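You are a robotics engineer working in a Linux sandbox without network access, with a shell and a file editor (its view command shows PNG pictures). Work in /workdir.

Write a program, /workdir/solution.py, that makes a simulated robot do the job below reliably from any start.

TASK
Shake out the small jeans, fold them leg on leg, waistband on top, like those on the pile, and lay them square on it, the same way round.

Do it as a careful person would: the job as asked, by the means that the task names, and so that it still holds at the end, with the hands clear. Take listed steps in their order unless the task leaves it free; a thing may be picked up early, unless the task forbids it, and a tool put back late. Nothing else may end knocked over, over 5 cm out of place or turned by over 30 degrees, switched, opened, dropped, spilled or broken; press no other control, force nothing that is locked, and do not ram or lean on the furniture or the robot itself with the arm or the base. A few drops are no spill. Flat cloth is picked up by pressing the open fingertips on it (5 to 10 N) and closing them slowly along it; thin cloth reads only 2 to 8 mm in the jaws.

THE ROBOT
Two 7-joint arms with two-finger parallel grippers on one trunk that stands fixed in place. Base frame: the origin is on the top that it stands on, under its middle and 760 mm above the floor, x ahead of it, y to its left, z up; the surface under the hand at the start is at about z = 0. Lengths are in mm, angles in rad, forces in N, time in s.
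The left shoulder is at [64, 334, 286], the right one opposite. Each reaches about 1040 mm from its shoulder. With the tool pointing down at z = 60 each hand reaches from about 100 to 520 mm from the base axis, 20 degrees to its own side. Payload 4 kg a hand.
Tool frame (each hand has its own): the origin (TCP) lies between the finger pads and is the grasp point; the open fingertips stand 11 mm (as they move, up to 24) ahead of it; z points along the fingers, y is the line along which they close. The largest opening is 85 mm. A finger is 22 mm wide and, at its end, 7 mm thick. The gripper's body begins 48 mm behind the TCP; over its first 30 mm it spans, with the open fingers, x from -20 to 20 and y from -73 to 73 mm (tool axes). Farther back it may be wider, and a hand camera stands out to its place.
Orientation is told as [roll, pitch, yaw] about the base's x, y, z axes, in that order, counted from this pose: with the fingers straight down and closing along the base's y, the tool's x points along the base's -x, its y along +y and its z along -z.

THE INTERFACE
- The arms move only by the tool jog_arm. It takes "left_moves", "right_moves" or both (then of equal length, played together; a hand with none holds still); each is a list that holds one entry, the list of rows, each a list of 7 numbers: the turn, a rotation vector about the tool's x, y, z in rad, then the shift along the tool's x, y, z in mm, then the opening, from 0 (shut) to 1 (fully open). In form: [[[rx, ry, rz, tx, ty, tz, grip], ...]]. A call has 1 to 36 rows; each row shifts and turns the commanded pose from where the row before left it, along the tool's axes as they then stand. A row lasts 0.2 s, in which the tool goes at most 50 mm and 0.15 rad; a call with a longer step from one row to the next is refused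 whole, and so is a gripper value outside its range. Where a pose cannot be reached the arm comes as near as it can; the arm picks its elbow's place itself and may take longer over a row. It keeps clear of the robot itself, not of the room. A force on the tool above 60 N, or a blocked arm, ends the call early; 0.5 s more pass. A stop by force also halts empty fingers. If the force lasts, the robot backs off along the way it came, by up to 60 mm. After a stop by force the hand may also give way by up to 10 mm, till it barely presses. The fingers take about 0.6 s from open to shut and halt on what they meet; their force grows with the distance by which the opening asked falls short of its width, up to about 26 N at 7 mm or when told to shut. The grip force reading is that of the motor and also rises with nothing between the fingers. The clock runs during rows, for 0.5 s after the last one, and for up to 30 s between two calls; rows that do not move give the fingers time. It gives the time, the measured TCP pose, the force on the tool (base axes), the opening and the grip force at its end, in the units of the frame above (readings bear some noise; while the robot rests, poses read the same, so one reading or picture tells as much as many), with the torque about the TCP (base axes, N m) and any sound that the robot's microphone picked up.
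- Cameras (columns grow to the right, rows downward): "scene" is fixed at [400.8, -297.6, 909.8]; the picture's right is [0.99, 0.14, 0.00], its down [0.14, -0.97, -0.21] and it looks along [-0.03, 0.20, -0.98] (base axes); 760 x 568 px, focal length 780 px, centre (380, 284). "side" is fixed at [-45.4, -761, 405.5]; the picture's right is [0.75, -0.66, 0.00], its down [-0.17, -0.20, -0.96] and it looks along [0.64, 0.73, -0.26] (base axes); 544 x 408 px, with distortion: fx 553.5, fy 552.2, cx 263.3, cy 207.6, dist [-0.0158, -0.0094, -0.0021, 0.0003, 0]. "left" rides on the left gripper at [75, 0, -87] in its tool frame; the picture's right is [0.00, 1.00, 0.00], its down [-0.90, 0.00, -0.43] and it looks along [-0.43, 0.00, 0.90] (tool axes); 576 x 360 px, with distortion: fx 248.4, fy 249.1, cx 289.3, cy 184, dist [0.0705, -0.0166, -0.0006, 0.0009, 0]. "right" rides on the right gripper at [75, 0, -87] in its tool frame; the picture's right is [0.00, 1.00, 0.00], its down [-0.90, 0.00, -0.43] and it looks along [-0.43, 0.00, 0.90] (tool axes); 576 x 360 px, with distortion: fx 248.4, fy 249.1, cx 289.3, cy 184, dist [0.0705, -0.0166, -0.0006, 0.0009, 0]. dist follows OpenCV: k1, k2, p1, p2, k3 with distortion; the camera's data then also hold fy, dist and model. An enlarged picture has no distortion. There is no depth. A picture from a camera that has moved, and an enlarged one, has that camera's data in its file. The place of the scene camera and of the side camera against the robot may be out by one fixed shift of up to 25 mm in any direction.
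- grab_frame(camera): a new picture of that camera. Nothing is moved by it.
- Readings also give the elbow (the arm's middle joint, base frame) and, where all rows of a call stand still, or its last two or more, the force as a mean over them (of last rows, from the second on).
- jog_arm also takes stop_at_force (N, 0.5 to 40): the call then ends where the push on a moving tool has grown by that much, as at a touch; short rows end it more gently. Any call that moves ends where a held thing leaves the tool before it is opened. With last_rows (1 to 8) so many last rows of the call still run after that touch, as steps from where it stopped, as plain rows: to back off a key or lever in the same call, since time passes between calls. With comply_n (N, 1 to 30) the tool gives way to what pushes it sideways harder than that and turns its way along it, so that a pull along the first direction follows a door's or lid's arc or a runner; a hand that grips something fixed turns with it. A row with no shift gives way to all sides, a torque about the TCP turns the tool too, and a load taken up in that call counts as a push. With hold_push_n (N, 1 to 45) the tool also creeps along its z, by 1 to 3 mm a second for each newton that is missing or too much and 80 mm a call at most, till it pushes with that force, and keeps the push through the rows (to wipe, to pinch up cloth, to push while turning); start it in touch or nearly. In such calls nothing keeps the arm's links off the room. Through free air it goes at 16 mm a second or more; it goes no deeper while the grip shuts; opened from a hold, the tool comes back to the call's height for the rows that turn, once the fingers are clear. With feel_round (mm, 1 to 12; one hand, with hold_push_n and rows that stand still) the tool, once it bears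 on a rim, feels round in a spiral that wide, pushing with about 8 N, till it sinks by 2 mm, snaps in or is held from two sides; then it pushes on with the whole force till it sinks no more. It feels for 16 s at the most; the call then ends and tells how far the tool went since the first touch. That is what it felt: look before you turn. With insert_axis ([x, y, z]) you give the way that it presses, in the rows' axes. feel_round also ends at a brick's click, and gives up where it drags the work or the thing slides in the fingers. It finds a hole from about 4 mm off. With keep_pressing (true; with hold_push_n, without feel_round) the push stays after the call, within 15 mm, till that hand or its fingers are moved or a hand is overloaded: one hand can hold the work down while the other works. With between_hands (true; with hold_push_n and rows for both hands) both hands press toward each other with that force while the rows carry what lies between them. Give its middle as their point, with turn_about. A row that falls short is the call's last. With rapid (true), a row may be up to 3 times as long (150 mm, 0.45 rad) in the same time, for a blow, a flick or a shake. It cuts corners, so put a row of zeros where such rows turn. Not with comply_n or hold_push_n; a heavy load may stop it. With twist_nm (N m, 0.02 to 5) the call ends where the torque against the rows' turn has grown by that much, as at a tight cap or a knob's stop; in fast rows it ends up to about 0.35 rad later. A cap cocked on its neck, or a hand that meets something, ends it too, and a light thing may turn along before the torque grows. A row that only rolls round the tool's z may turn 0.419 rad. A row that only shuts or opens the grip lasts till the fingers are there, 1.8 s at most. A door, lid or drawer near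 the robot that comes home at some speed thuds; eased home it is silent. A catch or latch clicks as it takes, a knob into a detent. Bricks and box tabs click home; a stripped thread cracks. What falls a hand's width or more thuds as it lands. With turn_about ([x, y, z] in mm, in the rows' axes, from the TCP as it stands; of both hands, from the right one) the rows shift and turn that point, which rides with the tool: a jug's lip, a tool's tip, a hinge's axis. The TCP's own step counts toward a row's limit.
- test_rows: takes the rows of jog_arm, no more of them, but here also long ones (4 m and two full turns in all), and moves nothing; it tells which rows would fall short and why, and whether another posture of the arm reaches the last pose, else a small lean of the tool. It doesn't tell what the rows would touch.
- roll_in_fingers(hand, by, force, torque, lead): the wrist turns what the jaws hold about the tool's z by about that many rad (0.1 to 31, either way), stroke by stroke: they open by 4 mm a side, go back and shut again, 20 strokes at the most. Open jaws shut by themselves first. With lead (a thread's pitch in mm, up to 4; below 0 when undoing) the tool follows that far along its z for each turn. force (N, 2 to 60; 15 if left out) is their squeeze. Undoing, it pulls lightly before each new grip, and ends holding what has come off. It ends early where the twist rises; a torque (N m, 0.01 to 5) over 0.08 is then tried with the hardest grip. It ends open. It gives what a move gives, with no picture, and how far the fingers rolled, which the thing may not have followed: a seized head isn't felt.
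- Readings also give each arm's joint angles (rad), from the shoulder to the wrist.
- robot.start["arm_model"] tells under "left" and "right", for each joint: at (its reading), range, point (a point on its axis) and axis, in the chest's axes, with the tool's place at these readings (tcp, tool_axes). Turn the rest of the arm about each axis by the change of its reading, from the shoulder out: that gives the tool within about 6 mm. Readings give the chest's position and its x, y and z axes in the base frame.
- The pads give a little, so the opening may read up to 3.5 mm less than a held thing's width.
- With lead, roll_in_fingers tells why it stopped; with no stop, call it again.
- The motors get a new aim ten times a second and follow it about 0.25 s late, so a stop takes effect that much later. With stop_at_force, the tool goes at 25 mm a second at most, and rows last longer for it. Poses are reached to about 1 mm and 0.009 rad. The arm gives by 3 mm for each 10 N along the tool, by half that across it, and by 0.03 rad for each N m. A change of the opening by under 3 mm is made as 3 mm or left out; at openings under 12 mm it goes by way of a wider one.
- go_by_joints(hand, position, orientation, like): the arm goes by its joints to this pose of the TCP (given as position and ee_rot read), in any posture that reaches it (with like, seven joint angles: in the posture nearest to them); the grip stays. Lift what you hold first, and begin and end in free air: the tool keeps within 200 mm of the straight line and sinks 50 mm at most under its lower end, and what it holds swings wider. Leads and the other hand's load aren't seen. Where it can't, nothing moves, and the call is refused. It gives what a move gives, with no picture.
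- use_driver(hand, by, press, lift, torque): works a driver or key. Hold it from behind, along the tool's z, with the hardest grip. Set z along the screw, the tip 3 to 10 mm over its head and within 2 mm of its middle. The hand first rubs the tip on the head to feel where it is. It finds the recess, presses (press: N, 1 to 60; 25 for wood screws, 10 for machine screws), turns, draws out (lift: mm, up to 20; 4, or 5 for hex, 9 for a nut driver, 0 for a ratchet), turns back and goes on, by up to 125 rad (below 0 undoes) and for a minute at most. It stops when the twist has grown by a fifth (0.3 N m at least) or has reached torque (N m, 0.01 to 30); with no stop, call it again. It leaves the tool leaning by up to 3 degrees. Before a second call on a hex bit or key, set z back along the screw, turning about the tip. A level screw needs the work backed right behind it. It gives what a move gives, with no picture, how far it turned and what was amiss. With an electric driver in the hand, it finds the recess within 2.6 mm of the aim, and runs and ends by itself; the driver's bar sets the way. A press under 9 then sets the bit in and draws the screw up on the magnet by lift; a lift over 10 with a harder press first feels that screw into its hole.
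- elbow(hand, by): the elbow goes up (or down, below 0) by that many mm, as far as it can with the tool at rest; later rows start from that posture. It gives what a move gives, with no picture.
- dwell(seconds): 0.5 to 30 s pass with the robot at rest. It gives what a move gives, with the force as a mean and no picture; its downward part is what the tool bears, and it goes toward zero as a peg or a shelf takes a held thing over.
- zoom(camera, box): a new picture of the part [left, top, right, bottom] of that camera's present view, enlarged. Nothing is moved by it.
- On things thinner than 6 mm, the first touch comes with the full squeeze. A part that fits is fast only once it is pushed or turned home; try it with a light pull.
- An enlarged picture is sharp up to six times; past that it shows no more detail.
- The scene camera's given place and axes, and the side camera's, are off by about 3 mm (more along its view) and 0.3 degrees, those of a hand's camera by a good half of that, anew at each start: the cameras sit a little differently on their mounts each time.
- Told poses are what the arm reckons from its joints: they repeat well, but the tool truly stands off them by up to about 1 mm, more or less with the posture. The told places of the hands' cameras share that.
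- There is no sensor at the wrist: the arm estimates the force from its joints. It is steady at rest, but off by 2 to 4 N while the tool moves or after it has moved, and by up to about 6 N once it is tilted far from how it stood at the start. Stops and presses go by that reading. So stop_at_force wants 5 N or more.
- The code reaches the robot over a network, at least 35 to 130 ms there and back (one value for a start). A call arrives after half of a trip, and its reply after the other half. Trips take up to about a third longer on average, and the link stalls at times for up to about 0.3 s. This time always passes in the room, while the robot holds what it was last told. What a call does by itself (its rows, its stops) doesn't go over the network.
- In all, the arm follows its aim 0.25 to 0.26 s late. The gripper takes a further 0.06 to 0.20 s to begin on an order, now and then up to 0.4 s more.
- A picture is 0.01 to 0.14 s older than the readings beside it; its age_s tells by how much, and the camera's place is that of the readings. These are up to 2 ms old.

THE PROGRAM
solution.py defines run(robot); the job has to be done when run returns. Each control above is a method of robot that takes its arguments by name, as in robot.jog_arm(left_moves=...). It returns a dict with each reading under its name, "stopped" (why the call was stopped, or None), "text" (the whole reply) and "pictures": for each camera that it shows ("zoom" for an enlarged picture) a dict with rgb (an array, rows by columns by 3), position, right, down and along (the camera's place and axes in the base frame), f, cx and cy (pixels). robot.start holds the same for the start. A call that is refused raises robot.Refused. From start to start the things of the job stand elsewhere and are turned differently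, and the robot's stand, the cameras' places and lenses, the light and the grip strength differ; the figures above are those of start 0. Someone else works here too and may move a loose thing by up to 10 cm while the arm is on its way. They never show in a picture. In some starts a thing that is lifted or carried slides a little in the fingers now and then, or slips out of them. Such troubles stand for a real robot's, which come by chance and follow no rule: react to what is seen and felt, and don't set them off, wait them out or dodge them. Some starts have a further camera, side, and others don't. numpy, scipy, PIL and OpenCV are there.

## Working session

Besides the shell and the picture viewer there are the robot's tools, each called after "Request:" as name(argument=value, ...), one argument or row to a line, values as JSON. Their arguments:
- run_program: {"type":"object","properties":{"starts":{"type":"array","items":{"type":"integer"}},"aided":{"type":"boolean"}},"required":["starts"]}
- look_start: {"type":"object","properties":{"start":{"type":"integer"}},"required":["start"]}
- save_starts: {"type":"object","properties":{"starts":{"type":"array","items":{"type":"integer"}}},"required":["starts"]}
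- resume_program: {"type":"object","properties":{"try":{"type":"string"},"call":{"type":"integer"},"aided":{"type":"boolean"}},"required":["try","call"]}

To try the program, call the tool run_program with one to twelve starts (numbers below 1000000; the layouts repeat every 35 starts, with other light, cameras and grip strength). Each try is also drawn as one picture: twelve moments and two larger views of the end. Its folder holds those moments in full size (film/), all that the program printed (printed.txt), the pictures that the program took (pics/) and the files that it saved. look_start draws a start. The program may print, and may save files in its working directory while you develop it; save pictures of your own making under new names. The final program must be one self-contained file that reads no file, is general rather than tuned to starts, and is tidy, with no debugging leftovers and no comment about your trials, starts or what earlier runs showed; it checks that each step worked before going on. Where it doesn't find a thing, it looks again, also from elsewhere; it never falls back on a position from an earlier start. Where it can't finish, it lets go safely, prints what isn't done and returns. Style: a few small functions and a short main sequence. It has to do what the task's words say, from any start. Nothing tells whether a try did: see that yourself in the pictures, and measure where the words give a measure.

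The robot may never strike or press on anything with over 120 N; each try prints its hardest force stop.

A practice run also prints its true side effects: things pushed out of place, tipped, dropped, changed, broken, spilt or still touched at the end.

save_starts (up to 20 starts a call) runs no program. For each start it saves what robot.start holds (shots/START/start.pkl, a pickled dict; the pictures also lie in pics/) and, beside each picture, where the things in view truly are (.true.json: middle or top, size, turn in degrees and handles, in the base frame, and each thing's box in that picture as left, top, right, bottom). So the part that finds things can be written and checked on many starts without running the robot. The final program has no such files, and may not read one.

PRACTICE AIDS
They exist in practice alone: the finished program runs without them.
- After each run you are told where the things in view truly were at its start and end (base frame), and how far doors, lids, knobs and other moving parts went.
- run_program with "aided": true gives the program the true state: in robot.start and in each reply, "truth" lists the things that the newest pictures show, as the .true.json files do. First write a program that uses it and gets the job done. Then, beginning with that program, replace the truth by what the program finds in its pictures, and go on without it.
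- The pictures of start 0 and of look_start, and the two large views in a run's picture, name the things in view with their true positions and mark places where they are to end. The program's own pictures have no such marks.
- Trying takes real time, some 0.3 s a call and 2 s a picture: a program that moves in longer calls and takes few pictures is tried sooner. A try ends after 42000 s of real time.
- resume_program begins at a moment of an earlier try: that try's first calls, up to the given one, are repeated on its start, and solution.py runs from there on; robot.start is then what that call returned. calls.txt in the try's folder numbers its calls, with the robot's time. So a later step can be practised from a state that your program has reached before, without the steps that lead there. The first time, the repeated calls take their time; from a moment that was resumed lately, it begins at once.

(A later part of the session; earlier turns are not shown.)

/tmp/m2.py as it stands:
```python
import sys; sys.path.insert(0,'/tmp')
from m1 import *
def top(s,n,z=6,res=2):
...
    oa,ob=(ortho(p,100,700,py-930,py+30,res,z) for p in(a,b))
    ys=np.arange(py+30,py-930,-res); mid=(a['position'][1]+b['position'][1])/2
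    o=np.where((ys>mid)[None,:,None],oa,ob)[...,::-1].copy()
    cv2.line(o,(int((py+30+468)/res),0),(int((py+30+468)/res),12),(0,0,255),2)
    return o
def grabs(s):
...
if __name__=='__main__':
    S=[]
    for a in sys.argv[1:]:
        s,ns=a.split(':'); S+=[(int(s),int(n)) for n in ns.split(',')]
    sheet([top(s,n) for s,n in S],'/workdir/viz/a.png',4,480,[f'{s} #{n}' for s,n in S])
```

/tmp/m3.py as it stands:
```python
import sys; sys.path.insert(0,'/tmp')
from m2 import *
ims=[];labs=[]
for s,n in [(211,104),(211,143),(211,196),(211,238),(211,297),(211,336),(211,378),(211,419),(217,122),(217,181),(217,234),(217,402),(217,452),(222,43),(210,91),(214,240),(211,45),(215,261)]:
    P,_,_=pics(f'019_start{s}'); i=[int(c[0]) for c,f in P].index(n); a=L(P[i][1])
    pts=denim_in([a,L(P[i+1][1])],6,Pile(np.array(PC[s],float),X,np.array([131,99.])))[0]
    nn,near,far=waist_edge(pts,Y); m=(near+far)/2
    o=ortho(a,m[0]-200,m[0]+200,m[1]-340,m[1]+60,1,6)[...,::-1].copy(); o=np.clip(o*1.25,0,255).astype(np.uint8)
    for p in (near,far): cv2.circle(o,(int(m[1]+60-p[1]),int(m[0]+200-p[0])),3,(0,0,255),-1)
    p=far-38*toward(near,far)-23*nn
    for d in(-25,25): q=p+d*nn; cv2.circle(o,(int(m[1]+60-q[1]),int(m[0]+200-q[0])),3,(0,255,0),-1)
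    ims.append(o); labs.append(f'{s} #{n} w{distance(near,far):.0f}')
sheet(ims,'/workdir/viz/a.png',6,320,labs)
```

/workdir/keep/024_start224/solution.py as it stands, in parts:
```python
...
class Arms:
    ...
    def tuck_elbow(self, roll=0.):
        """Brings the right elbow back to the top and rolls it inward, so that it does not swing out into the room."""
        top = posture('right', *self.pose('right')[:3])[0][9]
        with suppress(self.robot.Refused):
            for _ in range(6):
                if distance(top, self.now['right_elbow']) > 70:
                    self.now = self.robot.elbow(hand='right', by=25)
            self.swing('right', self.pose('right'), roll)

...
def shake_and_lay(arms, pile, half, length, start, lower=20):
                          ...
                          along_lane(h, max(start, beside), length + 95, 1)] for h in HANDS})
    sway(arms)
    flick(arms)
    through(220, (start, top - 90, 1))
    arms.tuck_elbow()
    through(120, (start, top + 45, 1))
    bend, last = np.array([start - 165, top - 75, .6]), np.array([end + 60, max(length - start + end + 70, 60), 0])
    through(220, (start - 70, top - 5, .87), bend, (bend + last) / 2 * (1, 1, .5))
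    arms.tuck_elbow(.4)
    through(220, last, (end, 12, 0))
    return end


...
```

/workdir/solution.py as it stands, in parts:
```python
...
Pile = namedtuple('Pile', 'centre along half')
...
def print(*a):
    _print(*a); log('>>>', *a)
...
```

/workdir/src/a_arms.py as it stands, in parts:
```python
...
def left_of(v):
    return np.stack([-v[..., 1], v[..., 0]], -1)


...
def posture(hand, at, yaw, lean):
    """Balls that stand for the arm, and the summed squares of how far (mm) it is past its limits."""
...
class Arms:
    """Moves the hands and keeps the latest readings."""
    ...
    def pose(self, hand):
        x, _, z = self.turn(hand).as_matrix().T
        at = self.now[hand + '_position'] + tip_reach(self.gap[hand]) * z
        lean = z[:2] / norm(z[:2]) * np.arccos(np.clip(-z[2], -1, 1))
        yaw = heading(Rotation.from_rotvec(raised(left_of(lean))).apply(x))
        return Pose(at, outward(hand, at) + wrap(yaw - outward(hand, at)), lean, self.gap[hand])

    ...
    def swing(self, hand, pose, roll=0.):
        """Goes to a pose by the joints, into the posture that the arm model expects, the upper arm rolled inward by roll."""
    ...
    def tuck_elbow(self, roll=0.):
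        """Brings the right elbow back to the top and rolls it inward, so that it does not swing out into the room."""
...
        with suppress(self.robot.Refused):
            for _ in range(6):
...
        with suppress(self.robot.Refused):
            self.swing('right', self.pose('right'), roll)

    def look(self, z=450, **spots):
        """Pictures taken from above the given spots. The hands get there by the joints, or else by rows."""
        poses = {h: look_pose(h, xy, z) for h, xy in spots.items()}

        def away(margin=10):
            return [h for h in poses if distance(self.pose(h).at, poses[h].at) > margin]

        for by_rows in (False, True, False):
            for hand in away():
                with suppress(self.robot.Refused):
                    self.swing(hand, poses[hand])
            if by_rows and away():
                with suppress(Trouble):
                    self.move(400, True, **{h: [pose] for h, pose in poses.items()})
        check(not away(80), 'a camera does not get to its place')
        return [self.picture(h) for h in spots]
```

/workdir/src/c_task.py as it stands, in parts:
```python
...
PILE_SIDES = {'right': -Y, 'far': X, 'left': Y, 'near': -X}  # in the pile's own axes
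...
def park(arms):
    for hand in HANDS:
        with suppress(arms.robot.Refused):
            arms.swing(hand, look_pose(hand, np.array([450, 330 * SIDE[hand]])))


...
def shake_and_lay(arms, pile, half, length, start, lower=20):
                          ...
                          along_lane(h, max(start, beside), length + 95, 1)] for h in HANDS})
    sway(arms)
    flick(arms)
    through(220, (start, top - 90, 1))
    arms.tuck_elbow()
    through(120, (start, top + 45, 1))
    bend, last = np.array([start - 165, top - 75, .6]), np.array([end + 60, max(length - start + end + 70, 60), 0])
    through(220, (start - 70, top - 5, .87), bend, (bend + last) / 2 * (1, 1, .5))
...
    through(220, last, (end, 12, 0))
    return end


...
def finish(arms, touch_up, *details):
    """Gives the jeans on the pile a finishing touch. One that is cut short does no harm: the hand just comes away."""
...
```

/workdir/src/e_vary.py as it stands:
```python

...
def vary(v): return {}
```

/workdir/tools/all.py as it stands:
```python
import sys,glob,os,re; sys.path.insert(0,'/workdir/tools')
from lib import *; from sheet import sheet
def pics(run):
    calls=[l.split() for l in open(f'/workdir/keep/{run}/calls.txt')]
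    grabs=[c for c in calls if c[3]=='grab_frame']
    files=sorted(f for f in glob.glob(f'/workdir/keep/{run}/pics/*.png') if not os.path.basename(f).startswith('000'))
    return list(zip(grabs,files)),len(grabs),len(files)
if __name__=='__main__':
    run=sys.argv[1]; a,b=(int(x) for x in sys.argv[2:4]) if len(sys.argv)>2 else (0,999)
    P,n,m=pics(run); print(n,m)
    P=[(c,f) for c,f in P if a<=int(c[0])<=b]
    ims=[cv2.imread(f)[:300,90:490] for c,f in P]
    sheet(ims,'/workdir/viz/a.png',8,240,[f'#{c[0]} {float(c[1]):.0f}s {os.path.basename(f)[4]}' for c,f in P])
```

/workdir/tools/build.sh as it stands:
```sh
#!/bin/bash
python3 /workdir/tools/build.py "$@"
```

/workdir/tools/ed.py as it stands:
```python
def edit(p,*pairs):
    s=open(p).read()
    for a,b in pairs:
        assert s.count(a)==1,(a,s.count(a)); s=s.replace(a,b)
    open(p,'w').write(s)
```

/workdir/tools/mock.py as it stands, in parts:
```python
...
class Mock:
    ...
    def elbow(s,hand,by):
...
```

```bash
cd /workdir; cp -r runs/024_* keep/; cat keep/024_start224/log.txt | sed -E 's/ l:.* r:/ r:/; s/shake_and_lay.//' | cut -c1-200
printf '\nBATCH, REAL_CAP = "b25", 1e9\ndef vary(v): return {}\n' > src/e_vary.py; tools/build.sh
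for n in 21 25; do (python3 tools/dry.py $n v > /tmp/dry_$n.txt 2>&1 &) ; done; sleep 22; for n in 21 25; do grep -E "lay_by.*(shake_and_lay|draw_on)|>>>|^\[|elbow [lr]" /tmp/dry_$n.txt | sed -E 's/shake_out.//; s/shake_and_lay.//; s/ w[0-9.]+//g'| cut -c1-130; done
```

```text
variant 0 {}
#1 [84.5/14] move s0 r:[271,306,721] w7.2 F[1,-2,-4] L[7,63] Y-0 E[239,-212,648] q[0.6,0.5,-1.6,0.6,0.9,1.2,-1.5] 
#2 [90.5/54] sway s0 r:[271,306,721] w7.2 F[0,-1,-5] L[7,63] Y-0 E[233,-217,652] q[0.6,0.5,-1.5,0.6,0.8,1.2,-1.5] 
#3 [94.8/83] flick s0 r:[271,307,720] w7.2 F[0,-1,-4] L[7,63] Y-0 E[234,-216,652] q[0.6,0.5,-1.5,0.6,0.8,1.2,-1.5] 
#4 [96.6/96] move s0 r:[270,252,534] w7.2 F[-1,-1,-5] L[4,63] Y0 E[280,-355,644] q[-0.1,0.6,-1.7,1.5,0.8,0.6,-1.7] 
#5 [98.2/107] tuck_elbow s0 r:[270,252,535] w7.2 F[0,-1,-6] L[4,63] Y-0 E[240,-358,665] q[-0.1,0.5,-1.6,1.5,0.5,0.5,-1.5] 
#6 [100.0/119] tuck_elbow s0 r:[270,252,535] w7.2 F[0,-2,-5] L[4,63] Y0 E[187,-353,686] q[-0.1,0.3,-1.4,1.5,0.0,0.5,-1.2] 
#7 [101.7/132] tuck_elbow s0 r:[270,252,535] w7.2 F[0,-1,-6] L[4,63] Y0 E[148,-341,697] q[-0.0,0.2,-1.2,1.5,-0.3,0.5,-0.9] 
#8 [102.5/139] tuck_elbow s0 r:[270,252,535] w7.2 F[1,-1,-6] L[4,63] Y0 E[148,-341,697] q[-0.0,0.2,-1.2,1.5,-0.3,0.5,-0.9]  !!right hand out of reach,approached as far as the arm can:row 1
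#9 [103.4/146] tuck_elbow s0 r:[270,252,535] w7.2 F[1,-1,-6] L[4,63] Y0 E[148,-341,697] q[-0.0,0.2,-1.2,1.5,-0.3,0.5,-0.9]  !!right hand out of reach,approached as far as the arm can:row 1
#10 [104.3/153] tuck_elbow s0 r:[270,252,535] w7.2 F[1,-1,-6] L[4,63] Y0 E[148,-341,697] q[-0.0,0.2,-1.2,1.5,-0.3,0.5,-0.9]  !!right hand out of reach,approached as far as the arm can:row 1
#11 [106.8/174] tuck_elbow.swing s0 r:[270,252,535] w7.2 F[0,-1,-4] L[4,63] Y0 E[96,-318,705] q[0.5,0.1,-0.5,1.5,-0.7,0.6,-0.6] 
#12 [108.8/191] move s0 r:[270,252,669] w7.2 F[1,-2,-5] L[3,63] Y0 E[116,-299,702] q[0.6,0.2,-0.5,1.0,-0.4,1.0,-1.0] 
#13 [112.8/229] move s0 r:[269,-119,304] w7.2 F[-1,-1,-3] L[-12,25] Y0 E[51,-336,706] q[0.1,-0.0,-0.2,1.9,-0.5,1.4,-0.1] 
#14 [116.0/263] tuck_elbow.swing s0 r:[269,-119,305] w7.2 F[1,-2,-3] L[-12,25] Y0 E[55,-352,706] q[1.0,-0.1,0.8,2.0,-0.4,1.3,-0.2] 
#15 [118.9/304] move s1 r:[269,-388,11] w7.2 F[0,-1,0] L[-9,10] Y-0 E[316,-306,619] q[0.1,0.6,0.7,2.4,-0.9,0.7,1.4] 
#16 [120.2/315] release s0 r:[269,-387,7] w50.4 F[-1,-2,-1] L[-8,10] Y-0 E[320,-308,616] q[0.1,0.7,0.7,2.4,-0.9,0.6,1.4] 
#17 [122.2/324] release.lift_clear.move s0 r:[268,-385,110] w85.3 F[-1,-1,-1] L[-8,10] Y-0 E[207,-277,676] q[0.4,0.4,1.0,2.3,-0.5,0.9,1.0] 
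1175 lines
#55 [92.5/4] lay_by_waist.move s0 l:[492,209,735] L[32,-66] Y26 r:[308,209,755] L[4,64] Y-0 
#56 [94.6/4] lay_by_waist.sway s0 l:[492,209,735] L[32,-66] Y26 r:[308,209,755] L[4,64] Y-0 
#57 [97.6/4] lay_by_waist.flick s0 l:[492,209,735] L[32,-66] Y26 r:[308,209,755] L[4,64] Y-0 
#58 [99.1/4] lay_by_waist.move s0 l:[492,159,550] L[35,-72] Y26 r:[308,159,570] L[3,63] Y0 
#59 [102.1/4] lay_by_waist.tuck_elbow.swing s0 l:[492,159,550] L[35,-72] Y26 r:[308,159,570] L[3,63] Y0 
#60 [103.9/4] lay_by_waist.move s0 l:[492,159,685] L[36,-75] Y26 r:[308,159,705] L[2,63] Y-0 
#61 [107.0/5] lay_by_waist.move s0 l:[492,-207,341] L[14,-33] Y4 r:[308,-207,344] L[-11,26] Y0 
#62 [110.0/5] lay_by_waist.tuck_elbow.swing s0 l:[492,-207,341] L[14,-33] Y4 r:[308,-207,344] L[-11,26] Y0 
#63 [112.6/5] lay_by_waist.move s1 l:[492,-468,12] L[14,-37] Y-0 r:[308,-468,12] L[-3,10] Y-0 
#75 [131.6/6] lay_by_hems.move s1 l:[475,379,765] L[56,-66] Y26 r:[325,379,785] L[9,82] Y-0 
#76 [133.7/6] lay_by_hems.sway s0 l:[475,379,765] L[56,-66] Y26 r:[325,379,785] L[9,82] Y-0 
#77 [136.7/6] lay_by_hems.flick s0 l:[475,379,765] L[56,-66] Y26 r:[325,379,785] L[9,82] Y-0 
#78 [138.0/6] lay_by_hems.move s0 l:[475,379,634] L[55,-68] Y26 r:[325,379,654] L[7,77] Y0 
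#79 [138.0/6] lay_by_hems.tuck_elbow s0 l:[475,379,634] L[55,-68] Y26 r:[325,379,654] L[7,77] Y0 
#80 [142.5/6] lay_by_hems.tuck_elbow.swing s0 l:[475,379,634] L[55,-68] Y26 r:[325,379,654] L[7,77] Y0 
#81 [144.2/7] lay_by_hems.move s1 l:[475,379,769] L[57,-68] Y26 r:[325,379,789] L[8,83] Y-0 
#82 [147.8/7] lay_by_hems.move s0 l:[475,-26,361] L[11,-35] Y4 r:[325,-26,365] L[-5,32] Y0 
#83 [150.8/7] lay_by_hems.tuck_elbow.swing s0 l:[475,-26,361] L[11,-35] Y4 r:[325,-26,365] L[-5,32] Y0 
#84 [153.6/7] lay_by_hems.move s1 l:[475,-326,12] L[-5,-20] Y-0 r:[325,-326,12] L[2,20] Y-0 
#88 [159.8/8] lay_by_hems.draw_on.look_along.swing s0 l:[379,64,450] L[10,0] Y-0 r:[325,-368,131] L[3,20] Y0 
#89 [162.8/8] lay_by_hems.draw_on.look_along.swing s0 l:[379,64,450] L[10,0] Y-0 r:[379,-426,450] L[10,0] Y-0 
#92 [164.6/8] lay_by_hems.draw_on.touch.move s0 l:[379,64,450] L[10,0] Y-0 r:[400,-304,104] L[0,-12] Y90 
#93 [165.5/8] lay_by_hems.draw_on.touch.move s0 l:[379,64,450] L[10,0] Y-0 r:[400,-304,8] L[0,-12] Y90 
#94 [166.8/8] lay_by_hems.draw_on.touch.rest s0 l:[379,64,450] L[10,0] Y-0 r:[400,-304,8] L[0,-12] Y90 
#95 [169.6/8] lay_by_hems.draw_on s0 l:[379,64,450] L[10,0] Y-0 r:[400,-504,8] L[0,-12] Y90 
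#96 [170.5/8] lay_by_hems.draw_on.lift_clear.move s0 l:[379,64,450] L[10,0] Y-0 r:[400,-504,118] L[0,-12] Y90 
>>> Done: the jeans lie folded on the pile.
[(237.4, 'left', 5, 3), (237.4, 'left', 6, 13), (237.4, 'left', 7, 24)] 258 11
   elbow left wall gap 259.0 at 255.0
   elbow right wall gap 336.0 at 57.0 wardrobe 254.0 at 65.0
#55 [92.7/4] lay_by_waist.move s0 l:[492,249,735] L[35,-73] Y26 r:[308,249,755] L[3,67] Y0 
#56 [94.8/4] lay_by_waist.sway s0 l:[492,249,735] L[35,-73] Y26 r:[308,249,755] L[3,67] Y0 
#57 [97.8/5] lay_by_waist.flick s0 l:[492,249,735] L[35,-73] Y26 r:[308,249,755] L[3,67] Y0 
#58 [99.1/5] lay_by_waist.move s0 l:[492,249,604] L[36,-75] Y26 r:[308,249,624] L[3,66] Y-0 
#59 [99.1/5] lay_by_waist.tuck_elbow s0 l:[492,249,604] L[36,-75] Y26 r:[308,249,624] L[3,66] Y-0 
#60 [103.6/5] lay_by_waist.tuck_elbow.swing s0 l:[492,249,604] L[36,-75] Y26 r:[308,249,624] L[3,66] Y-0 
#61 [105.4/5] lay_by_waist.move s0 l:[492,249,739] L[37,-77] Y26 r:[308,249,759] L[3,67] Y0 
#62 [108.7/5] lay_by_waist.move s0 l:[492,-141,346] L[12,-31] Y4 r:[308,-141,350] L[-10,25] Y0 
#63 [111.7/5] lay_by_waist.tuck_elbow.swing s0 l:[492,-141,346] L[12,-31] Y4 r:[308,-141,350] L[-10,25] Y0 
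#64 [114.5/6] lay_by_waist.move s1 l:[492,-426,12] L[12,-29] Y-0 r:[308,-426,12] L[-2,11] Y0 
#67 [119.4/6] lay_by_waist.draw_on.look_along.swing s0 l:[379,-36,450] L[10,0] Y-0 r:[308,-426,122] L[-2,11] Y0 
#68 [122.4/6] lay_by_waist.draw_on.look_along.swing s0 l:[379,-36,450] L[10,0] Y-0 r:[379,-526,450] L[10,0] Y-0 
#71 [124.1/6] lay_by_waist.draw_on.touch.move s0 l:[379,-36,450] L[10,0] Y-0 r:[400,-376,104] L[0,9] Y-90 
#72 [125.3/6] lay_by_waist.draw_on.touch.move s0 l:[379,-36,450] L[10,0] Y-0 r:[400,-376,8] L[0,9] Y-90 
#73 [126.6/6] lay_by_waist.draw_on.touch.rest s0 l:[379,-36,450] L[10,0] Y-0 r:[400,-376,8] L[0,9] Y-90 
#74 [129.6/6] lay_by_waist.draw_on s0 l:[379,-36,450] L[10,0] Y-0 r:[400,-601,8] L[0,9] Y-90 
#75 [130.5/6] lay_by_waist.draw_on.lift_clear.move s0 l:[379,-36,450] L[10,0] Y-0 r:[400,-601,118] L[0,9] Y-90 
#84 [144.6/7] lay_by_hems.move s0 l:[475,279,765] L[39,-73] Y26 r:[325,279,785] L[6,74] Y-0 
#85 [146.8/7] lay_by_hems.sway s0 l:[475,279,765] L[39,-73] Y26 r:[325,279,785] L[6,74] Y-0 
#86 [149.7/7] lay_by_hems.flick s0 l:[475,279,765] L[39,-73] Y26 r:[325,279,785] L[6,74] Y-0 
#87 [151.0/7] lay_by_hems.move s0 l:[475,279,634] L[39,-75] Y26 r:[325,279,654] L[5,71] Y-0 
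#88 [151.0/7] lay_by_hems.tuck_elbow s0 l:[475,279,634] L[39,-75] Y26 r:[325,279,654] L[5,71] Y-0 
#89 [155.5/7] lay_by_hems.tuck_elbow.swing s0 l:[475,279,634] L[39,-75] Y26 r:[325,279,654] L[5,71] Y-0 
#90 [157.3/7] lay_by_hems.move s0 l:[475,279,769] L[39,-77] Y26 r:[325,279,789] L[5,75] Y-0 
#91 [160.6/8] lay_by_hems.move s0 l:[475,-126,362] L[10,-36] Y4 r:[325,-126,365] L[-5,31] Y0 
#92 [163.6/8] lay_by_hems.tuck_elbow.swing s0 l:[475,-126,362] L[10,-36] Y4 r:[325,-126,365] L[-5,31] Y0 
#93 [166.4/8] lay_by_hems.move s1 l:[475,-426,12] L[7,-30] Y0 r:[325,-426,12] L[7,16] Y-0 
#97 [172.6/9] lay_by_hems.draw_on.look_along.swing s0 l:[379,-36,450] L[10,0] Y-0 r:[325,-469,130] L[7,16] Y0 
#98 [175.6/9] lay_by_hems.draw_on.look_along.swing s0 l:[379,-36,450] L[10,0] Y-0 r:[379,-526,450] L[10,0] Y-0 
#101 [177.4/9] lay_by_hems.draw_on.touch.move s0 l:[379,-36,450] L[10,0] Y-0 r:[400,-404,104] L[0,6] Y-90 
#102 [178.5/9] lay_by_hems.draw_on.touch.move s0 l:[379,-36,450] L[10,0] Y-0 r:[400,-404,7] L[0,6] Y-90 
#103 [179.9/9] lay_by_hems.draw_on.touch.rest s0 l:[379,-36,450] L[10,0] Y-0 r:[400,-404,7] L[0,6] Y-90 
#104 [182.6/9] lay_by_hems.draw_on s0 l:[379,-36,450] L[10,0] Y-0 r:[400,-604,7] L[0,6] Y-90 
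#105 [183.6/9] lay_by_hems.draw_on.lift_clear.move s0 l:[379,-36,450] L[10,0] Y-0 r:[400,-604,117] L[0,6] Y-90 
>>> Done: the jeans lie folded on the pile.
[] 271 11
   elbow left wall gap 139.0 at 268.0
   elbow right wall gap 138.0 at 36.0 wardrobe 218.0 at 198.0
```

```bash
cd /workdir; python3 - <<'E'
import sys; sys.path.insert(0,'tools'); from ed import edit
s=open('src/a_arms.py').read()
edit('src/a_arms.py',(s[s.index("        top = posture('right', *self.pose('right')[:3])[0][9]"):s.index("    def look(")],'''        top = posture('right', *self.pose('right')[:3])[0][9, 2]
        with suppress(self.robot.Refused):
            for _ in range(6):
                rise = top - self.now['right_elbow'][2]
                if rise > 9:
                    self.now = self.robot.elbow(hand='right', by=float(min(rise - 4, 25)))
        with suppress(self.robot.Refused):
            self.swing('right', self.pose('right'), roll)

'''))
edit('src/c_task.py',("arms.tuck_elbow(.4)","arms.tuck_elbow(.3)"))
E
tools/build.sh; for n in 14 30; do (python3 tools/dry.py $n > /tmp/dry_$n.txt 2>&1 &) ; done; sleep 14; grep -hv sway /tmp/dry_14.txt /tmp/dry_30.txt | cut -c1-150
cat > /tmp/m9.py <<'E'
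import sys; sys.path.insert(0,'/workdir/tools')
from lib import *; from mock import Mock
G={'__name__':'s'}; exec(open('/workdir/solution.py').read(),G); globals().update({k:v for k,v in G.items() if not k.startswith('__') and k!='start'})
for L,C in ((3,(275,414)),(20,(325,364)),(23,(225,164)),(1,(475,414))):
    pile=Pile(np.array(C,float),X,np.array([130,99.]))
    for name,side in PILE_SIDES.items():
        m=Mock(L); arms=Arms(m); park(arms); pts=pile.centre+side*(pile.half+20)+np.outer([-20,30],left_of(side))
        finish(arms,nudge,pile,side,20,pts,18); print(L,name,np.round(arms.pose('left').at),[b[:4] for b in m.bad[:2]],end=' | ')
    print()
E
tools/build.sh final; python3 /tmp/m9.py; cp solution.py tools/old/final25.py
```

```text
1177 lines
==== 14 [475. 414.]
>>> Done: the jeans lie folded on the pile.
[] 249 9
   elbow left wall gap 112.0 at 246.0
   elbow right wall gap 134.0 at 36.0 wardrobe 120.0 at 3.0
==== 30 [475. 114.]
>>> Done: the jeans lie folded on the pile.
[] 270 9
   elbow left wall gap 184.0 at 36.0
   elbow right wall gap 141.0 at 52.0 wardrobe 273.0 at 196.0
1098 lines
3 right [280. 279. 172.] [] | 3 far [441. 419. 172.] [] | 3 left [270. 549. 172.] [] | A finishing touch was cut short: the hand does not reach that side of the pile
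3 near [419. 330. 570.] [] | 
20 right [330. 229. 172.] [] | 20 far [491. 369. 172.] [] | 20 left [320. 499. 172.] [] | A finishing touch was cut short: the hand does not reach that side of the pile
20 near [419. 330. 570.] [] | 
23 right [230.  29. 172.] [] | 23 far [391. 169. 172.] [] | A finishing touch was cut short: the hand does not reach that side of the pile
23 left [419. 330. 570.] [] | A finishing touch was cut short: the hand does not reach that side of the pile
23 near [419. 330. 570.] [] | 
1 right [480. 279. 172.] [] | 1 far [641. 419. 172.] [] | 1 left [470. 549. 172.] [] | 1 near [309. 409. 172.] [] | 
```

```bash
cd /workdir; ls; wc -l solution.py; diff solution.py tools/old/final25.py && echo same; ls keep; ls /tmp/m1.py /tmp/m2.py
```

```text
__pycache__
keep
pics
runs
shots
solution.py
src
start0
tools
var
viz
1098 solution.py
same
019_start210
019_start211
019_start212
019_start213
019_start214
019_start215
019_start217
019_start218
019_start222
019_start223
020_start1086
020_start1088
020_start1089
020_start1090
020_start1092
020_start1093
020_start1097
020_start1106
020_start1115
021_start224
021_start225
021_start226
021_start227
021_start228
021_start229
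021_start230
021_start231
021_start232
021_start233
022_start224
023_start224
024_start224
/tmp/m1.py
/tmp/m2.py
```

Request:
run_program(
  starts=[234,235,236,237,239,240,242,244,245,246,247,266],
)

```text
start 234: the program ran to its end; ended at 437 s after 190 calls; force stops 0; side effects: none; picture: runs/025_start234/film.png
truly, at the start (base frame, mm): small blue jeans middle [463.0, -43.0, 27.0], its own corners (two of the hem, then the upper outer ends) [[460.0, -199.0, 19.0], [522.0, -104.0, 24.0], [542.0, 22.0, 10.0], [464.0, -65.0, 6.0]], the middle of its top edge [463.0, -2.0, 2.0], 26% lying open; folded small jeans middle [275.0, 414.0, 40.0], turned 91.0 degrees; folded small jeans middle [281.0, 418.0, 13.0], turned 89.0 degrees
truly, at the end (base frame, mm): small blue jeans middle [261.0, 417.0, 71.0], its own corners (two of the hem, then the upper outer ends) [[334.0, 451.0, 68.0], [201.0, 408.0, 78.0], [168.0, 468.0, 98.0], [173.0, 486.0, 88.0]], the middle of its top edge [147.0, 374.0, 75.0], 21% lying open; folded small jeans middle [275.0, 414.0, 40.0], turned 91.0 degrees; folded small jeans middle [281.0, 418.0, 13.0], turned 89.0 degrees
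Trailing again: the waistband does not lie open
Pinching again: the jeans slipped from a hand
Done: the jeans lie folded on the pile.

start 235: the program ran to its end; ended at 1073 s after 498 calls; force stops 0; side effects: none; picture: runs/025_start235/film.png
truly, at the start (base frame, mm): small blue jeans middle [644.0, -233.0, 27.0], its own corners (two of the hem, then the upper outer ends) [[657.0, -388.0, 19.0], [709.0, -287.0, 24.0], [716.0, -159.0, 10.0], [647.0, -254.0, 6.0]], the middle of its top edge [639.0, -191.0, 2.0], 26% lying open; folded small jeans middle [475.0, 214.0, 40.0], turned 91.0 degrees; folded small jeans middle [482.0, 218.0, 13.0], turned 89.0 degrees
truly, at the end (base frame, mm): small blue jeans middle [470.0, 213.0, 70.0], its own corners (two of the hem, then the upper outer ends) [[561.0, 257.0, 72.0], [518.0, 242.0, 78.0], [384.0, 267.0, 108.0], [368.0, 270.0, 84.0]], the middle of its top edge [356.0, 160.0, 86.0], 21% lying open; folded small jeans middle [475.0, 214.0, 40.0], turned 91.0 degrees; folded small jeans middle [482.0, 218.0, 13.0], turned 89.0 degrees
Shaking again: the jeans do not lie flat
Shaking again: the jeans do not lie flat
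This attempt failed: the waistband does not lie open
This attempt failed: there is no clear way for the arms
Trailing again: the waistband does not lie open
Done: the jeans lie folded on the pile.

start 236: the program ran to its end; ended at 351 s after 160 calls; force stops 0; side effects: none; picture: runs/025_start236/film.png
truly, at the start (base frame, mm): small blue jeans middle [496.0, 51.0, 27.0], its own corners (two of the hem, then the upper outer ends) [[482.0, -104.0, 19.0], [551.0, -14.0, 24.0], [580.0, 111.0, 10.0], [495.0, 29.0, 6.0]], the middle of its top edge [499.0, 93.0, 2.0], 26% lying open; folded small jeans middle [325.0, 464.0, 40.0], turned 91.0 degrees; folded small jeans middle [331.0, 468.0, 13.0], turned 89.0 degrees
truly, at the end (base frame, mm): small blue jeans middle [312.0, 469.0, 70.0], its own corners (two of the hem, then the upper outer ends) [[354.0, 488.0, 81.0], [342.0, 476.0, 70.0], [205.0, 535.0, 87.0], [213.0, 503.0, 102.0]], the middle of its top edge [184.0, 404.0, 74.0], 21% lying open; folded small jeans middle [325.0, 464.0, 40.0], turned 91.0 degrees; folded small jeans middle [331.0, 468.0, 13.0], turned 89.0 degrees
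Pinching again: the jeans slipped from a hand
Done: the jeans lie folded on the pile.

start 237: the program ran to its end; ended at 349 s after 148 calls; force stops 0; side effects: none; picture: runs/025_start237/film.png
truly, at the start (base frame, mm): small blue jeans middle [422.0, -30.0, 27.0], its own corners (two of the hem, then the upper outer ends) [[428.0, -186.0, 19.0], [485.0, -87.0, 24.0], [497.0, 41.0, 10.0], [424.0, -52.0, 6.0]], the middle of its top edge [419.0, 12.0, 2.0], 26% lying open; folded small jeans middle [275.0, 414.0, 40.0], turned 91.0 degrees; folded small jeans middle [281.0, 418.0, 13.0], turned 89.0 degrees
truly, at the end (base frame, mm): small blue jeans middle [262.0, 408.0, 71.0], its own corners (two of the hem, then the upper outer ends) [[285.0, 446.0, 83.0], [307.0, 474.0, 71.0], [172.0, 472.0, 87.0], [182.0, 471.0, 109.0]], the middle of its top edge [148.0, 361.0, 106.0], 21% lying open; folded small jeans middle [275.0, 414.0, 40.0], turned 91.0 degrees; folded small jeans middle [281.0, 418.0, 13.0], turned 89.0 degrees
Done: the jeans lie folded on the pile.

start 239: the program ran to its end; ended at 314 s after 146 calls; force stops 0; side effects: none; picture: runs/025_start239/film.png
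truly, at the start (base frame, mm): small blue jeans middle [544.0, -65.0, 27.0], its own corners (two of the hem, then the upper outer ends) [[561.0, -220.0, 18.0], [610.0, -117.0, 24.0], [613.0, 11.0, 10.0], [547.0, -87.0, 6.0]], the middle of its top edge [538.0, -24.0, 2.0], 26% lying open; folded small jeans middle [325.0, 364.0, 40.0], turned 91.0 degrees; folded small jeans middle [331.0, 368.0, 13.0], turned 89.0 degrees
truly, at the end (base frame, mm): small blue jeans middle [345.0, 370.0, 74.0], its own corners (two of the hem, then the upper outer ends) [[371.0, 387.0, 86.0], [438.0, 377.0, 85.0], [230.0, 425.0, 66.0], [242.0, 433.0, 112.0]], the middle of its top edge [207.0, 323.0, 92.0], 18% lying open; folded small jeans middle [325.0, 364.0, 40.0], turned 91.0 degrees; folded small jeans middle [331.0, 368.0, 13.0], turned 89.0 degrees
Done: the jeans lie folded on the pile.

start 240: the program ran to its end; ended at 363 s after 165 calls; force stops 0; side effects: none; picture: runs/025_start240/film.png
truly, at the start (base frame, mm): small blue jeans middle [659.0, -317.0, 27.0], its own corners (two of the hem, then the upper outer ends) [[629.0, -470.0, 19.0], [706.0, -387.0, 24.0], [748.0, -266.0, 10.0], [655.0, -339.0, 6.0]], the middle of its top edge [665.0, -276.0, 2.0], 26% lying open; folded small jeans middle [475.0, 114.0, 40.0], turned 91.0 degrees; folded small jeans middle [482.0, 118.0, 13.0], turned 89.0 degrees
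truly, at the end (base frame, mm): small blue jeans middle [471.0, 115.0, 70.0], its own corners (two of the hem, then the upper outer ends) [[533.0, 168.0, 78.0], [555.0, 158.0, 73.0], [363.0, 168.0, 88.0], [392.0, 164.0, 101.0]], the middle of its top edge [362.0, 45.0, 101.0], 21% lying open; folded small jeans middle [475.0, 114.0, 40.0], turned 91.0 degrees; folded small jeans middle [482.0, 118.0, 13.0], turned 89.0 degrees
Done: the jeans lie folded on the pile.

start 242: the program ran to its end; ended at 324 s after 147 calls; force stops 0; side effects: none; picture: runs/025_start242/film.png
truly, at the start (base frame, mm): small blue jeans middle [606.0, -66.0, 27.0], its own corners (two of the hem, then the upper outer ends) [[640.0, -219.0, 19.0], [678.0, -111.0, 24.0], [667.0, 16.0, 10.0], [612.0, -87.0, 6.0]], the middle of its top edge [596.0, -26.0, 2.0], 26% lying open; folded small jeans middle [425.0, 364.0, 40.0], turned 91.0 degrees; folded small jeans middle [431.0, 368.0, 13.0], turned 89.0 degrees
truly, at the end (base frame, mm): small blue jeans middle [407.0, 367.0, 71.0], its own corners (two of the hem, then the upper outer ends) [[442.0, 399.0, 82.0], [437.0, 421.0, 66.0], [297.0, 419.0, 84.0], [305.0, 394.0, 110.0]], the middle of its top edge [292.0, 287.0, 79.0], 21% lying open; folded small jeans middle [425.0, 364.0, 40.0], turned 91.0 degrees; folded small jeans middle [431.0, 368.0, 13.0], turned 89.0 degrees
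Done: the jeans lie folded on the pile.

start 244: the program ran to its end; ended at 323 s after 148 calls; force stops 0; side effects: none; picture: runs/025_start244/film.png
truly, at the start (base frame, mm): small blue jeans middle [575.0, -35.0, 27.0], its own corners (two of the hem, then the upper outer ends) [[572.0, -191.0, 19.0], [634.0, -96.0, 24.0], [654.0, 31.0, 10.0], [576.0, -57.0, 6.0]], the middle of its top edge [575.0, 6.0, 2.0], 26% lying open; folded small jeans middle [375.0, 414.0, 40.0], turned 91.0 degrees
truly, at the end (base frame, mm): small blue jeans middle [371.0, 416.0, 72.0], its own corners (two of the hem, then the upper outer ends) [[399.0, 425.0, 83.0], [429.0, 414.0, 70.0], [288.0, 468.0, 80.0], [295.0, 456.0, 114.0]], the middle of its top edge [271.0, 345.0, 87.0], 21% lying open; folded small jeans middle [375.0, 414.0, 40.0], turned 91.0 degrees; folded small jeans middle [381.0, 418.0, 13.0], turned 89.0 degrees
Done: the jeans lie folded on the pile.

start 245: the program ran to its end; ended at 373 s after 168 calls; force stops 0; side effects: none; picture: runs/025_start245/film.png
truly, at the start (base frame, mm): small blue jeans middle [517.0, -311.0, 27.0], its own corners (two of the hem, then the upper outer ends) [[517.0, -466.0, 19.0], [577.0, -370.0, 24.0], [595.0, -243.0, 10.0], [518.0, -332.0, 6.0]], the middle of its top edge [516.0, -269.0, 2.0], 26% lying open; folded small jeans middle [325.0, 164.0, 40.0], turned 91.0 degrees; folded small jeans middle [332.0, 168.0, 13.0], turned 89.0 degrees
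truly, at the end (base frame, mm): small blue jeans middle [313.0, 171.0, 70.0], its own corners (two of the hem, then the upper outer ends) [[351.0, 179.0, 81.0], [348.0, 198.0, 82.0], [221.0, 222.0, 97.0], [217.0, 175.0, 117.0]], the middle of its top edge [205.0, 97.0, 58.0], 23% lying open; folded small jeans middle [325.0, 164.0, 40.0], turned 91.0 degrees; folded small jeans middle [332.0, 168.0, 13.0], turned 89.0 degrees
Done: the jeans lie folded on the pile.

start 246: the program ran to its end; ended at 385 s after 180 calls; force stops 0; side effects: none; picture: runs/025_start246/film.png
truly, at the start (base frame, mm): small blue jeans middle [641.0, -54.0, 27.0], its own corners (two of the hem, then the upper outer ends) [[632.0, -209.0, 19.0], [698.0, -117.0, 24.0], [723.0, 9.0, 10.0], [641.0, -76.0, 6.0]], the middle of its top edge [643.0, -12.0, 2.0], 26% lying open; folded small jeans middle [475.0, 414.0, 40.0], turned 91.0 degrees; folded small jeans middle [482.0, 418.0, 13.0], turned 89.0 degrees
truly, at the end (base frame, mm): small blue jeans middle [470.0, 415.0, 70.0], its own corners (two of the hem, then the upper outer ends) [[555.0, 448.0, 71.0], [539.0, 453.0, 78.0], [383.0, 460.0, 105.0], [367.0, 470.0, 91.0]], the middle of its top edge [357.0, 349.0, 89.0], 21% lying open; folded small jeans middle [475.0, 414.0, 40.0], turned 91.0 degrees; folded small jeans middle [482.0, 418.0, 13.0], turned 89.0 degrees
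Trailing again: the waistband does not lie open
Done: the jeans lie folded on the pile.

start 247: the program ran to its end; ended at 987 s after 454 calls; force stops 0; side effects: none; picture: runs/025_start247/film.png
truly, at the start (base frame, mm): small blue jeans middle [599.0, 26.0, 27.0], its own corners (two of the hem, then the upper outer ends) [[600.0, -130.0, 19.0], [660.0, -33.0, 24.0], [676.0, 94.0, 10.0], [600.0, 4.0, 6.0]], the middle of its top edge [597.0, 68.0, 2.0], 26% lying open; folded small jeans middle [425.0, 464.0, 40.0], turned 91.0 degrees; folded small jeans middle [431.0, 468.0, 13.0], turned 89.0 degrees
truly, at the end (base frame, mm): small blue jeans middle [422.0, 465.0, 71.0], its own corners (two of the hem, then the upper outer ends) [[509.0, 496.0, 75.0], [442.0, 510.0, 82.0], [342.0, 517.0, 119.0], [335.0, 525.0, 91.0]], the middle of its top edge [307.0, 417.0, 90.0], 21% lying open; folded small jeans middle [425.0, 464.0, 40.0], turned 91.0 degrees; folded small jeans middle [431.0, 468.0, 13.0], turned 89.0 degrees
Shaking again: the jeans do not lie flat
This attempt failed: the waistband does not lie open
Trailing again: the waistband does not lie open
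This attempt failed: the fingers do not catch the cloth
Shaking again: the jeans do not lie flat
Shaking again: the jeans do not lie flat
Done: the jeans lie folded on the pile.

start 266: the program ran to its end; ended at 428 s after 194 calls; force stops 0; side effects: none; picture: runs/025_start266/film.png
truly, at the start (base frame, mm): small blue jeans middle [454.0, -111.0, 27.0], its own corners (two of the hem, then the upper outer ends) [[493.0, -262.0, 19.0], [527.0, -154.0, 24.0], [512.0, -26.0, 10.0], [460.0, -132.0, 6.0]], the middle of its top edge [442.0, -71.0, 2.0], 26% lying open; folded small jeans middle [275.0, 314.0, 40.0], turned 91.0 degrees; folded small jeans middle [282.0, 318.0, 13.0], turned 89.0 degrees
truly, at the end (base frame, mm): small blue jeans middle [263.0, 329.0, 71.0], its own corners (two of the hem, then the upper outer ends) [[327.0, 359.0, 73.0], [214.0, 341.0, 78.0], [207.0, 380.0, 130.0], [179.0, 382.0, 97.0]], the middle of its top edge [155.0, 278.0, 95.0], 21% lying open; folded small jeans middle [275.0, 314.0, 40.0], turned 91.0 degrees; folded small jeans middle [282.0, 318.0, 13.0], turned 89.0 degrees
Trailing again: the waistband does not lie open
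Done: the jeans lie folded on the pile.
```

```bash
cd /workdir; ls runs; cp -r runs/025_* keep/; cat /tmp/m1.py; echo ------; cat /tmp/m2.py
```

```text
003_start0
004_start3
005_start3
006_start10
006_start15
006_start16
006_start19
006_start22
006_start24
007_start10
007_start13
007_start15
007_start16
007_start19
007_start24
007_start27
007_start28
007_start3
007_start31
007_start33
007_start34
008_start10
008_start13
008_start15
008_start16
008_start19
008_start24
008_start27
008_start28
008_start3
008_start31
008_start33
008_start34
009_start0
009_start10
009_start13
009_start2
009_start20
009_start21
009_start23
009_start25
009_start3
009_start5
009_start7
009_start8
010_start35
010_start36
010_start37
010_start38
010_start40
010_start42
010_start43
010_start47
010_start55
010_start56
010_start58
010_start60
011_start102
011_start70
011_start71
011_start72
011_start73
011_start74
011_start76
011_start78
011_start82
011_start83
011_start91
011_start95
012_start105
012_start106
012_start108
012_start109
012_start110
012_start112
012_start113
012_start118
012_start125
012_start130
012_start137
012_start139
013_start140
013_start141
013_start142
013_start143
013_start144
013_start148
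013_start152
013_start153
013_start155
013_start161
013_start167
013_start172
014_start175
014_start176
014_start177
014_start178
014_start179
014_start180
014_start183
014_start185
014_start187
014_start190
014_start198
014_start200
015_start145
015_start147
015_start149
015_start151
015_start156
015_start158
015_start159
015_start162
015_start165
015_start168
015_start169
015_start174
016_start182
016_start184
016_start186
016_start188
016_start191
016_start193
016_start195
016_start196
016_start197
016_start199
016_start205
016_start207
017_start1022
017_start1028
017_start1031
017_start1035
017_start1047
018_start1050
018_start1053
018_start1054
018_start1055
018_start1062
018_start1063
018_start1070
018_start1071
019_start210
019_start211
019_start212
019_start213
019_start214
019_start215
019_start217
019_start218
019_start222
019_start223
020_start1086
020_start1088
020_start1089
020_start1090
020_start1092
020_start1093
020_start1097
020_start1106
020_start1115
021_start224
021_start225
021_start226
021_start227
021_start228
021_start229
021_start230
021_start231
021_start232
021_start233
022_start224
023_start224
024_start224
025_start234
025_start235
025_start236
025_start237
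025_start239
025_start240
025_start242
025_start244
025_start245
025_start246
025_start247
025_start266
import sys; sys.path.insert(0,'/workdir/tools')
from all import *
G={'__name__':'s'}; exec(open('/workdir/keep/021_start224/solution.py').read(),G); globals().update({k:v for k,v in G.items() if not k.startswith('__') and k not in('run','sample')})
PC={224:(475,414),225:(275,414),226:(275,414),227:(325,464),228:(425,464),229:(275,414),230:(325,364),231:(275,314),232:(275,364),233:(225,164)}
def L(f):
    c=load(f); return c
ims=[];labs=[]
if __name__=='__main__':
  for s in PC:
    P,_,_=pics(f'021_start{s}'); pile=None
    for i,(c,f) in enumerate(P):
        p=L(f); z=p['position'][2]
        if f.endswith('left.png') and 430<z<485 and abs(p['position'][1]-PC[s][1])<40:
            q=pile_in(p)
            if q and np.abs(q.centre-PC[s]).max()<30 and i+3<len(P) and not(490<L(P[i+1][1])['position'][2]<530): pile=q
        if i+3<len(P) and all(P[i+k][1].endswith('left.png') and int(P[i+k][0][0])==int(c[0])+2*k for k in range(4)) and int(c[0])>100:
            outs=[]
            for k,(n,side) in enumerate(PILE_SIDES.items()):
                pic=L(P[i+k][1]); way=side@pile_axes(pile)
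                pts=min(denim_in([pic],PILE_TOP+25),key=lambda a:distance(a.mean(0),pile.centre))
                outs.append(round(float(((pts-pile.centre)@way-abs(side@pile.half)).max())))
            print(s,c[0],(pile.centre-PC[s]).round(),pile.half.round(),round(np.degrees(heading(pile.along)),1),dict(zip(PILE_SIDES,outs)),round(rumpled(L(P[i][1]),pile),2))
            for k in (1,3):
                pic=L(P[i+k][1]); x,y=PC[s]
                o=ortho(pic,x-215,x+185,y-150,y+150,1,95)[...,::-1].copy()
                cv2.rectangle(o,(50,185-132),(250,185+132),(0,255,0),1); cv2.rectangle(o,(35,185-147),(265,185+147),(0,0,255),1)
                ims.append(o); labs.append(f'{s} #{c[0]}')
  sheet(ims,'/workdir/viz/a.png',8,240,labs)
------
import sys; sys.path.insert(0,'/tmp')
from m1 import *
def top(s,n,z=6,res=2):
    P,_,_=pics(f'021_start{s}'); i=[int(c[0]) for c,f in P].index(n); a,b=L(P[i][1]),L(P[i+1][1]); py=PC[s][1]
    oa,ob=(ortho(p,100,700,py-930,py+30,res,z) for p in(a,b))
    ys=np.arange(py+30,py-930,-res); mid=(a['position'][1]+b['position'][1])/2
    o=np.where((ys>mid)[None,:,None],oa,ob)[...,::-1].copy()
    cv2.line(o,(int((py+30+468)/res),0),(int((py+30+468)/res),12),(0,0,255),2)
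    return o
def grabs(s):
    P,_,_=pics(f'021_start{s}'); return [int(c[0]) for (c,f),(d,g) in zip(P,P[1:]) if f.endswith('left.png') and g.endswith('right.png') and int(d[0])==int(c[0])+1]
if __name__=='__main__':
    S=[]
    for a in sys.argv[1:]:
        s,ns=a.split(':'); S+=[(int(s),int(n)) for n in ns.split(',')]
    sheet([top(s,n) for s,n in S],'/workdir/viz/a.png',4,480,[f'{s} #{n}' for s,n in S])
```

```bash
cd /workdir; sed -e 's/021_start224/025_start234/; s/021_start{s}/025_start{s}/' -e 's/^PC=.*/PC={234:(275,414),235:(475,214),236:(325,464),237:(275,414),239:(325,364),240:(475,114),242:(425,364),244:(375,414),245:(325,164),246:(475,414),247:(425,464),266:(275,314)}/' /tmp/m1.py > /tmp/m3.py; ls keep/025_start234; time python3 /tmp/m3.py
```

```text
calls.txt
film
film.png
pics
printed.txt
solution.py
234 180 [-2.  1.] [131.  99.] -0.0 {'right': 2, 'far': 4, 'left': 6, 'near': 12} 0.1
235 492 [1. 3.] [130.  99.] -0.0 {'right': -8, 'far': 4, 'left': 4, 'near': 6} 0.24
236 153 [1. 2.] [130.  98.] -0.0 {'right': -2, 'far': 2, 'left': 2, 'near': 12} 0.11
237 142 [0. 4.] [131.  98.] -0.0 {'right': 8, 'far': 4, 'left': 2, 'near': 8} 0.2
239 139 [2. 3.] [131.  99.] -0.0 {'right': -4, 'far': 4, 'left': 2, 'near': -4} 0.11
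240 159 [0. 2.] [129.  98.] -0.0 {'right': -6, 'far': 4, 'left': 4, 'near': 2} 0.2
242 140 [1. 1.] [130.  99.] -0.0 {'right': -4, 'far': 4, 'left': 6, 'near': 14} 0.14
244 141 [0. 5.] [131.  99.] -0.0 {'right': -6, 'far': 2, 'left': 0, 'near': 0} 0.17
245 162 [1. 3.] [132.  99.] -0.0 {'right': 0, 'far': 0, 'left': 6, 'near': 12} 0.35
246 172 [2. 1.] [129.  99.] 0.0 {'right': -2, 'far': 4, 'left': 0, 'near': 6} 0.09
247 445 [1. 2.] [130.  96.] -0.0 {'right': 0, 'far': 8, 'left': 2, 'near': 2} 0.19
266 186 [0. 3.] [131.  99.] -0.0 {'right': -8, 'far': 10, 'left': 2, 'near': 12} 0.17
real	0m7.418s
user	0m5.684s
sys	0m0.721s
```

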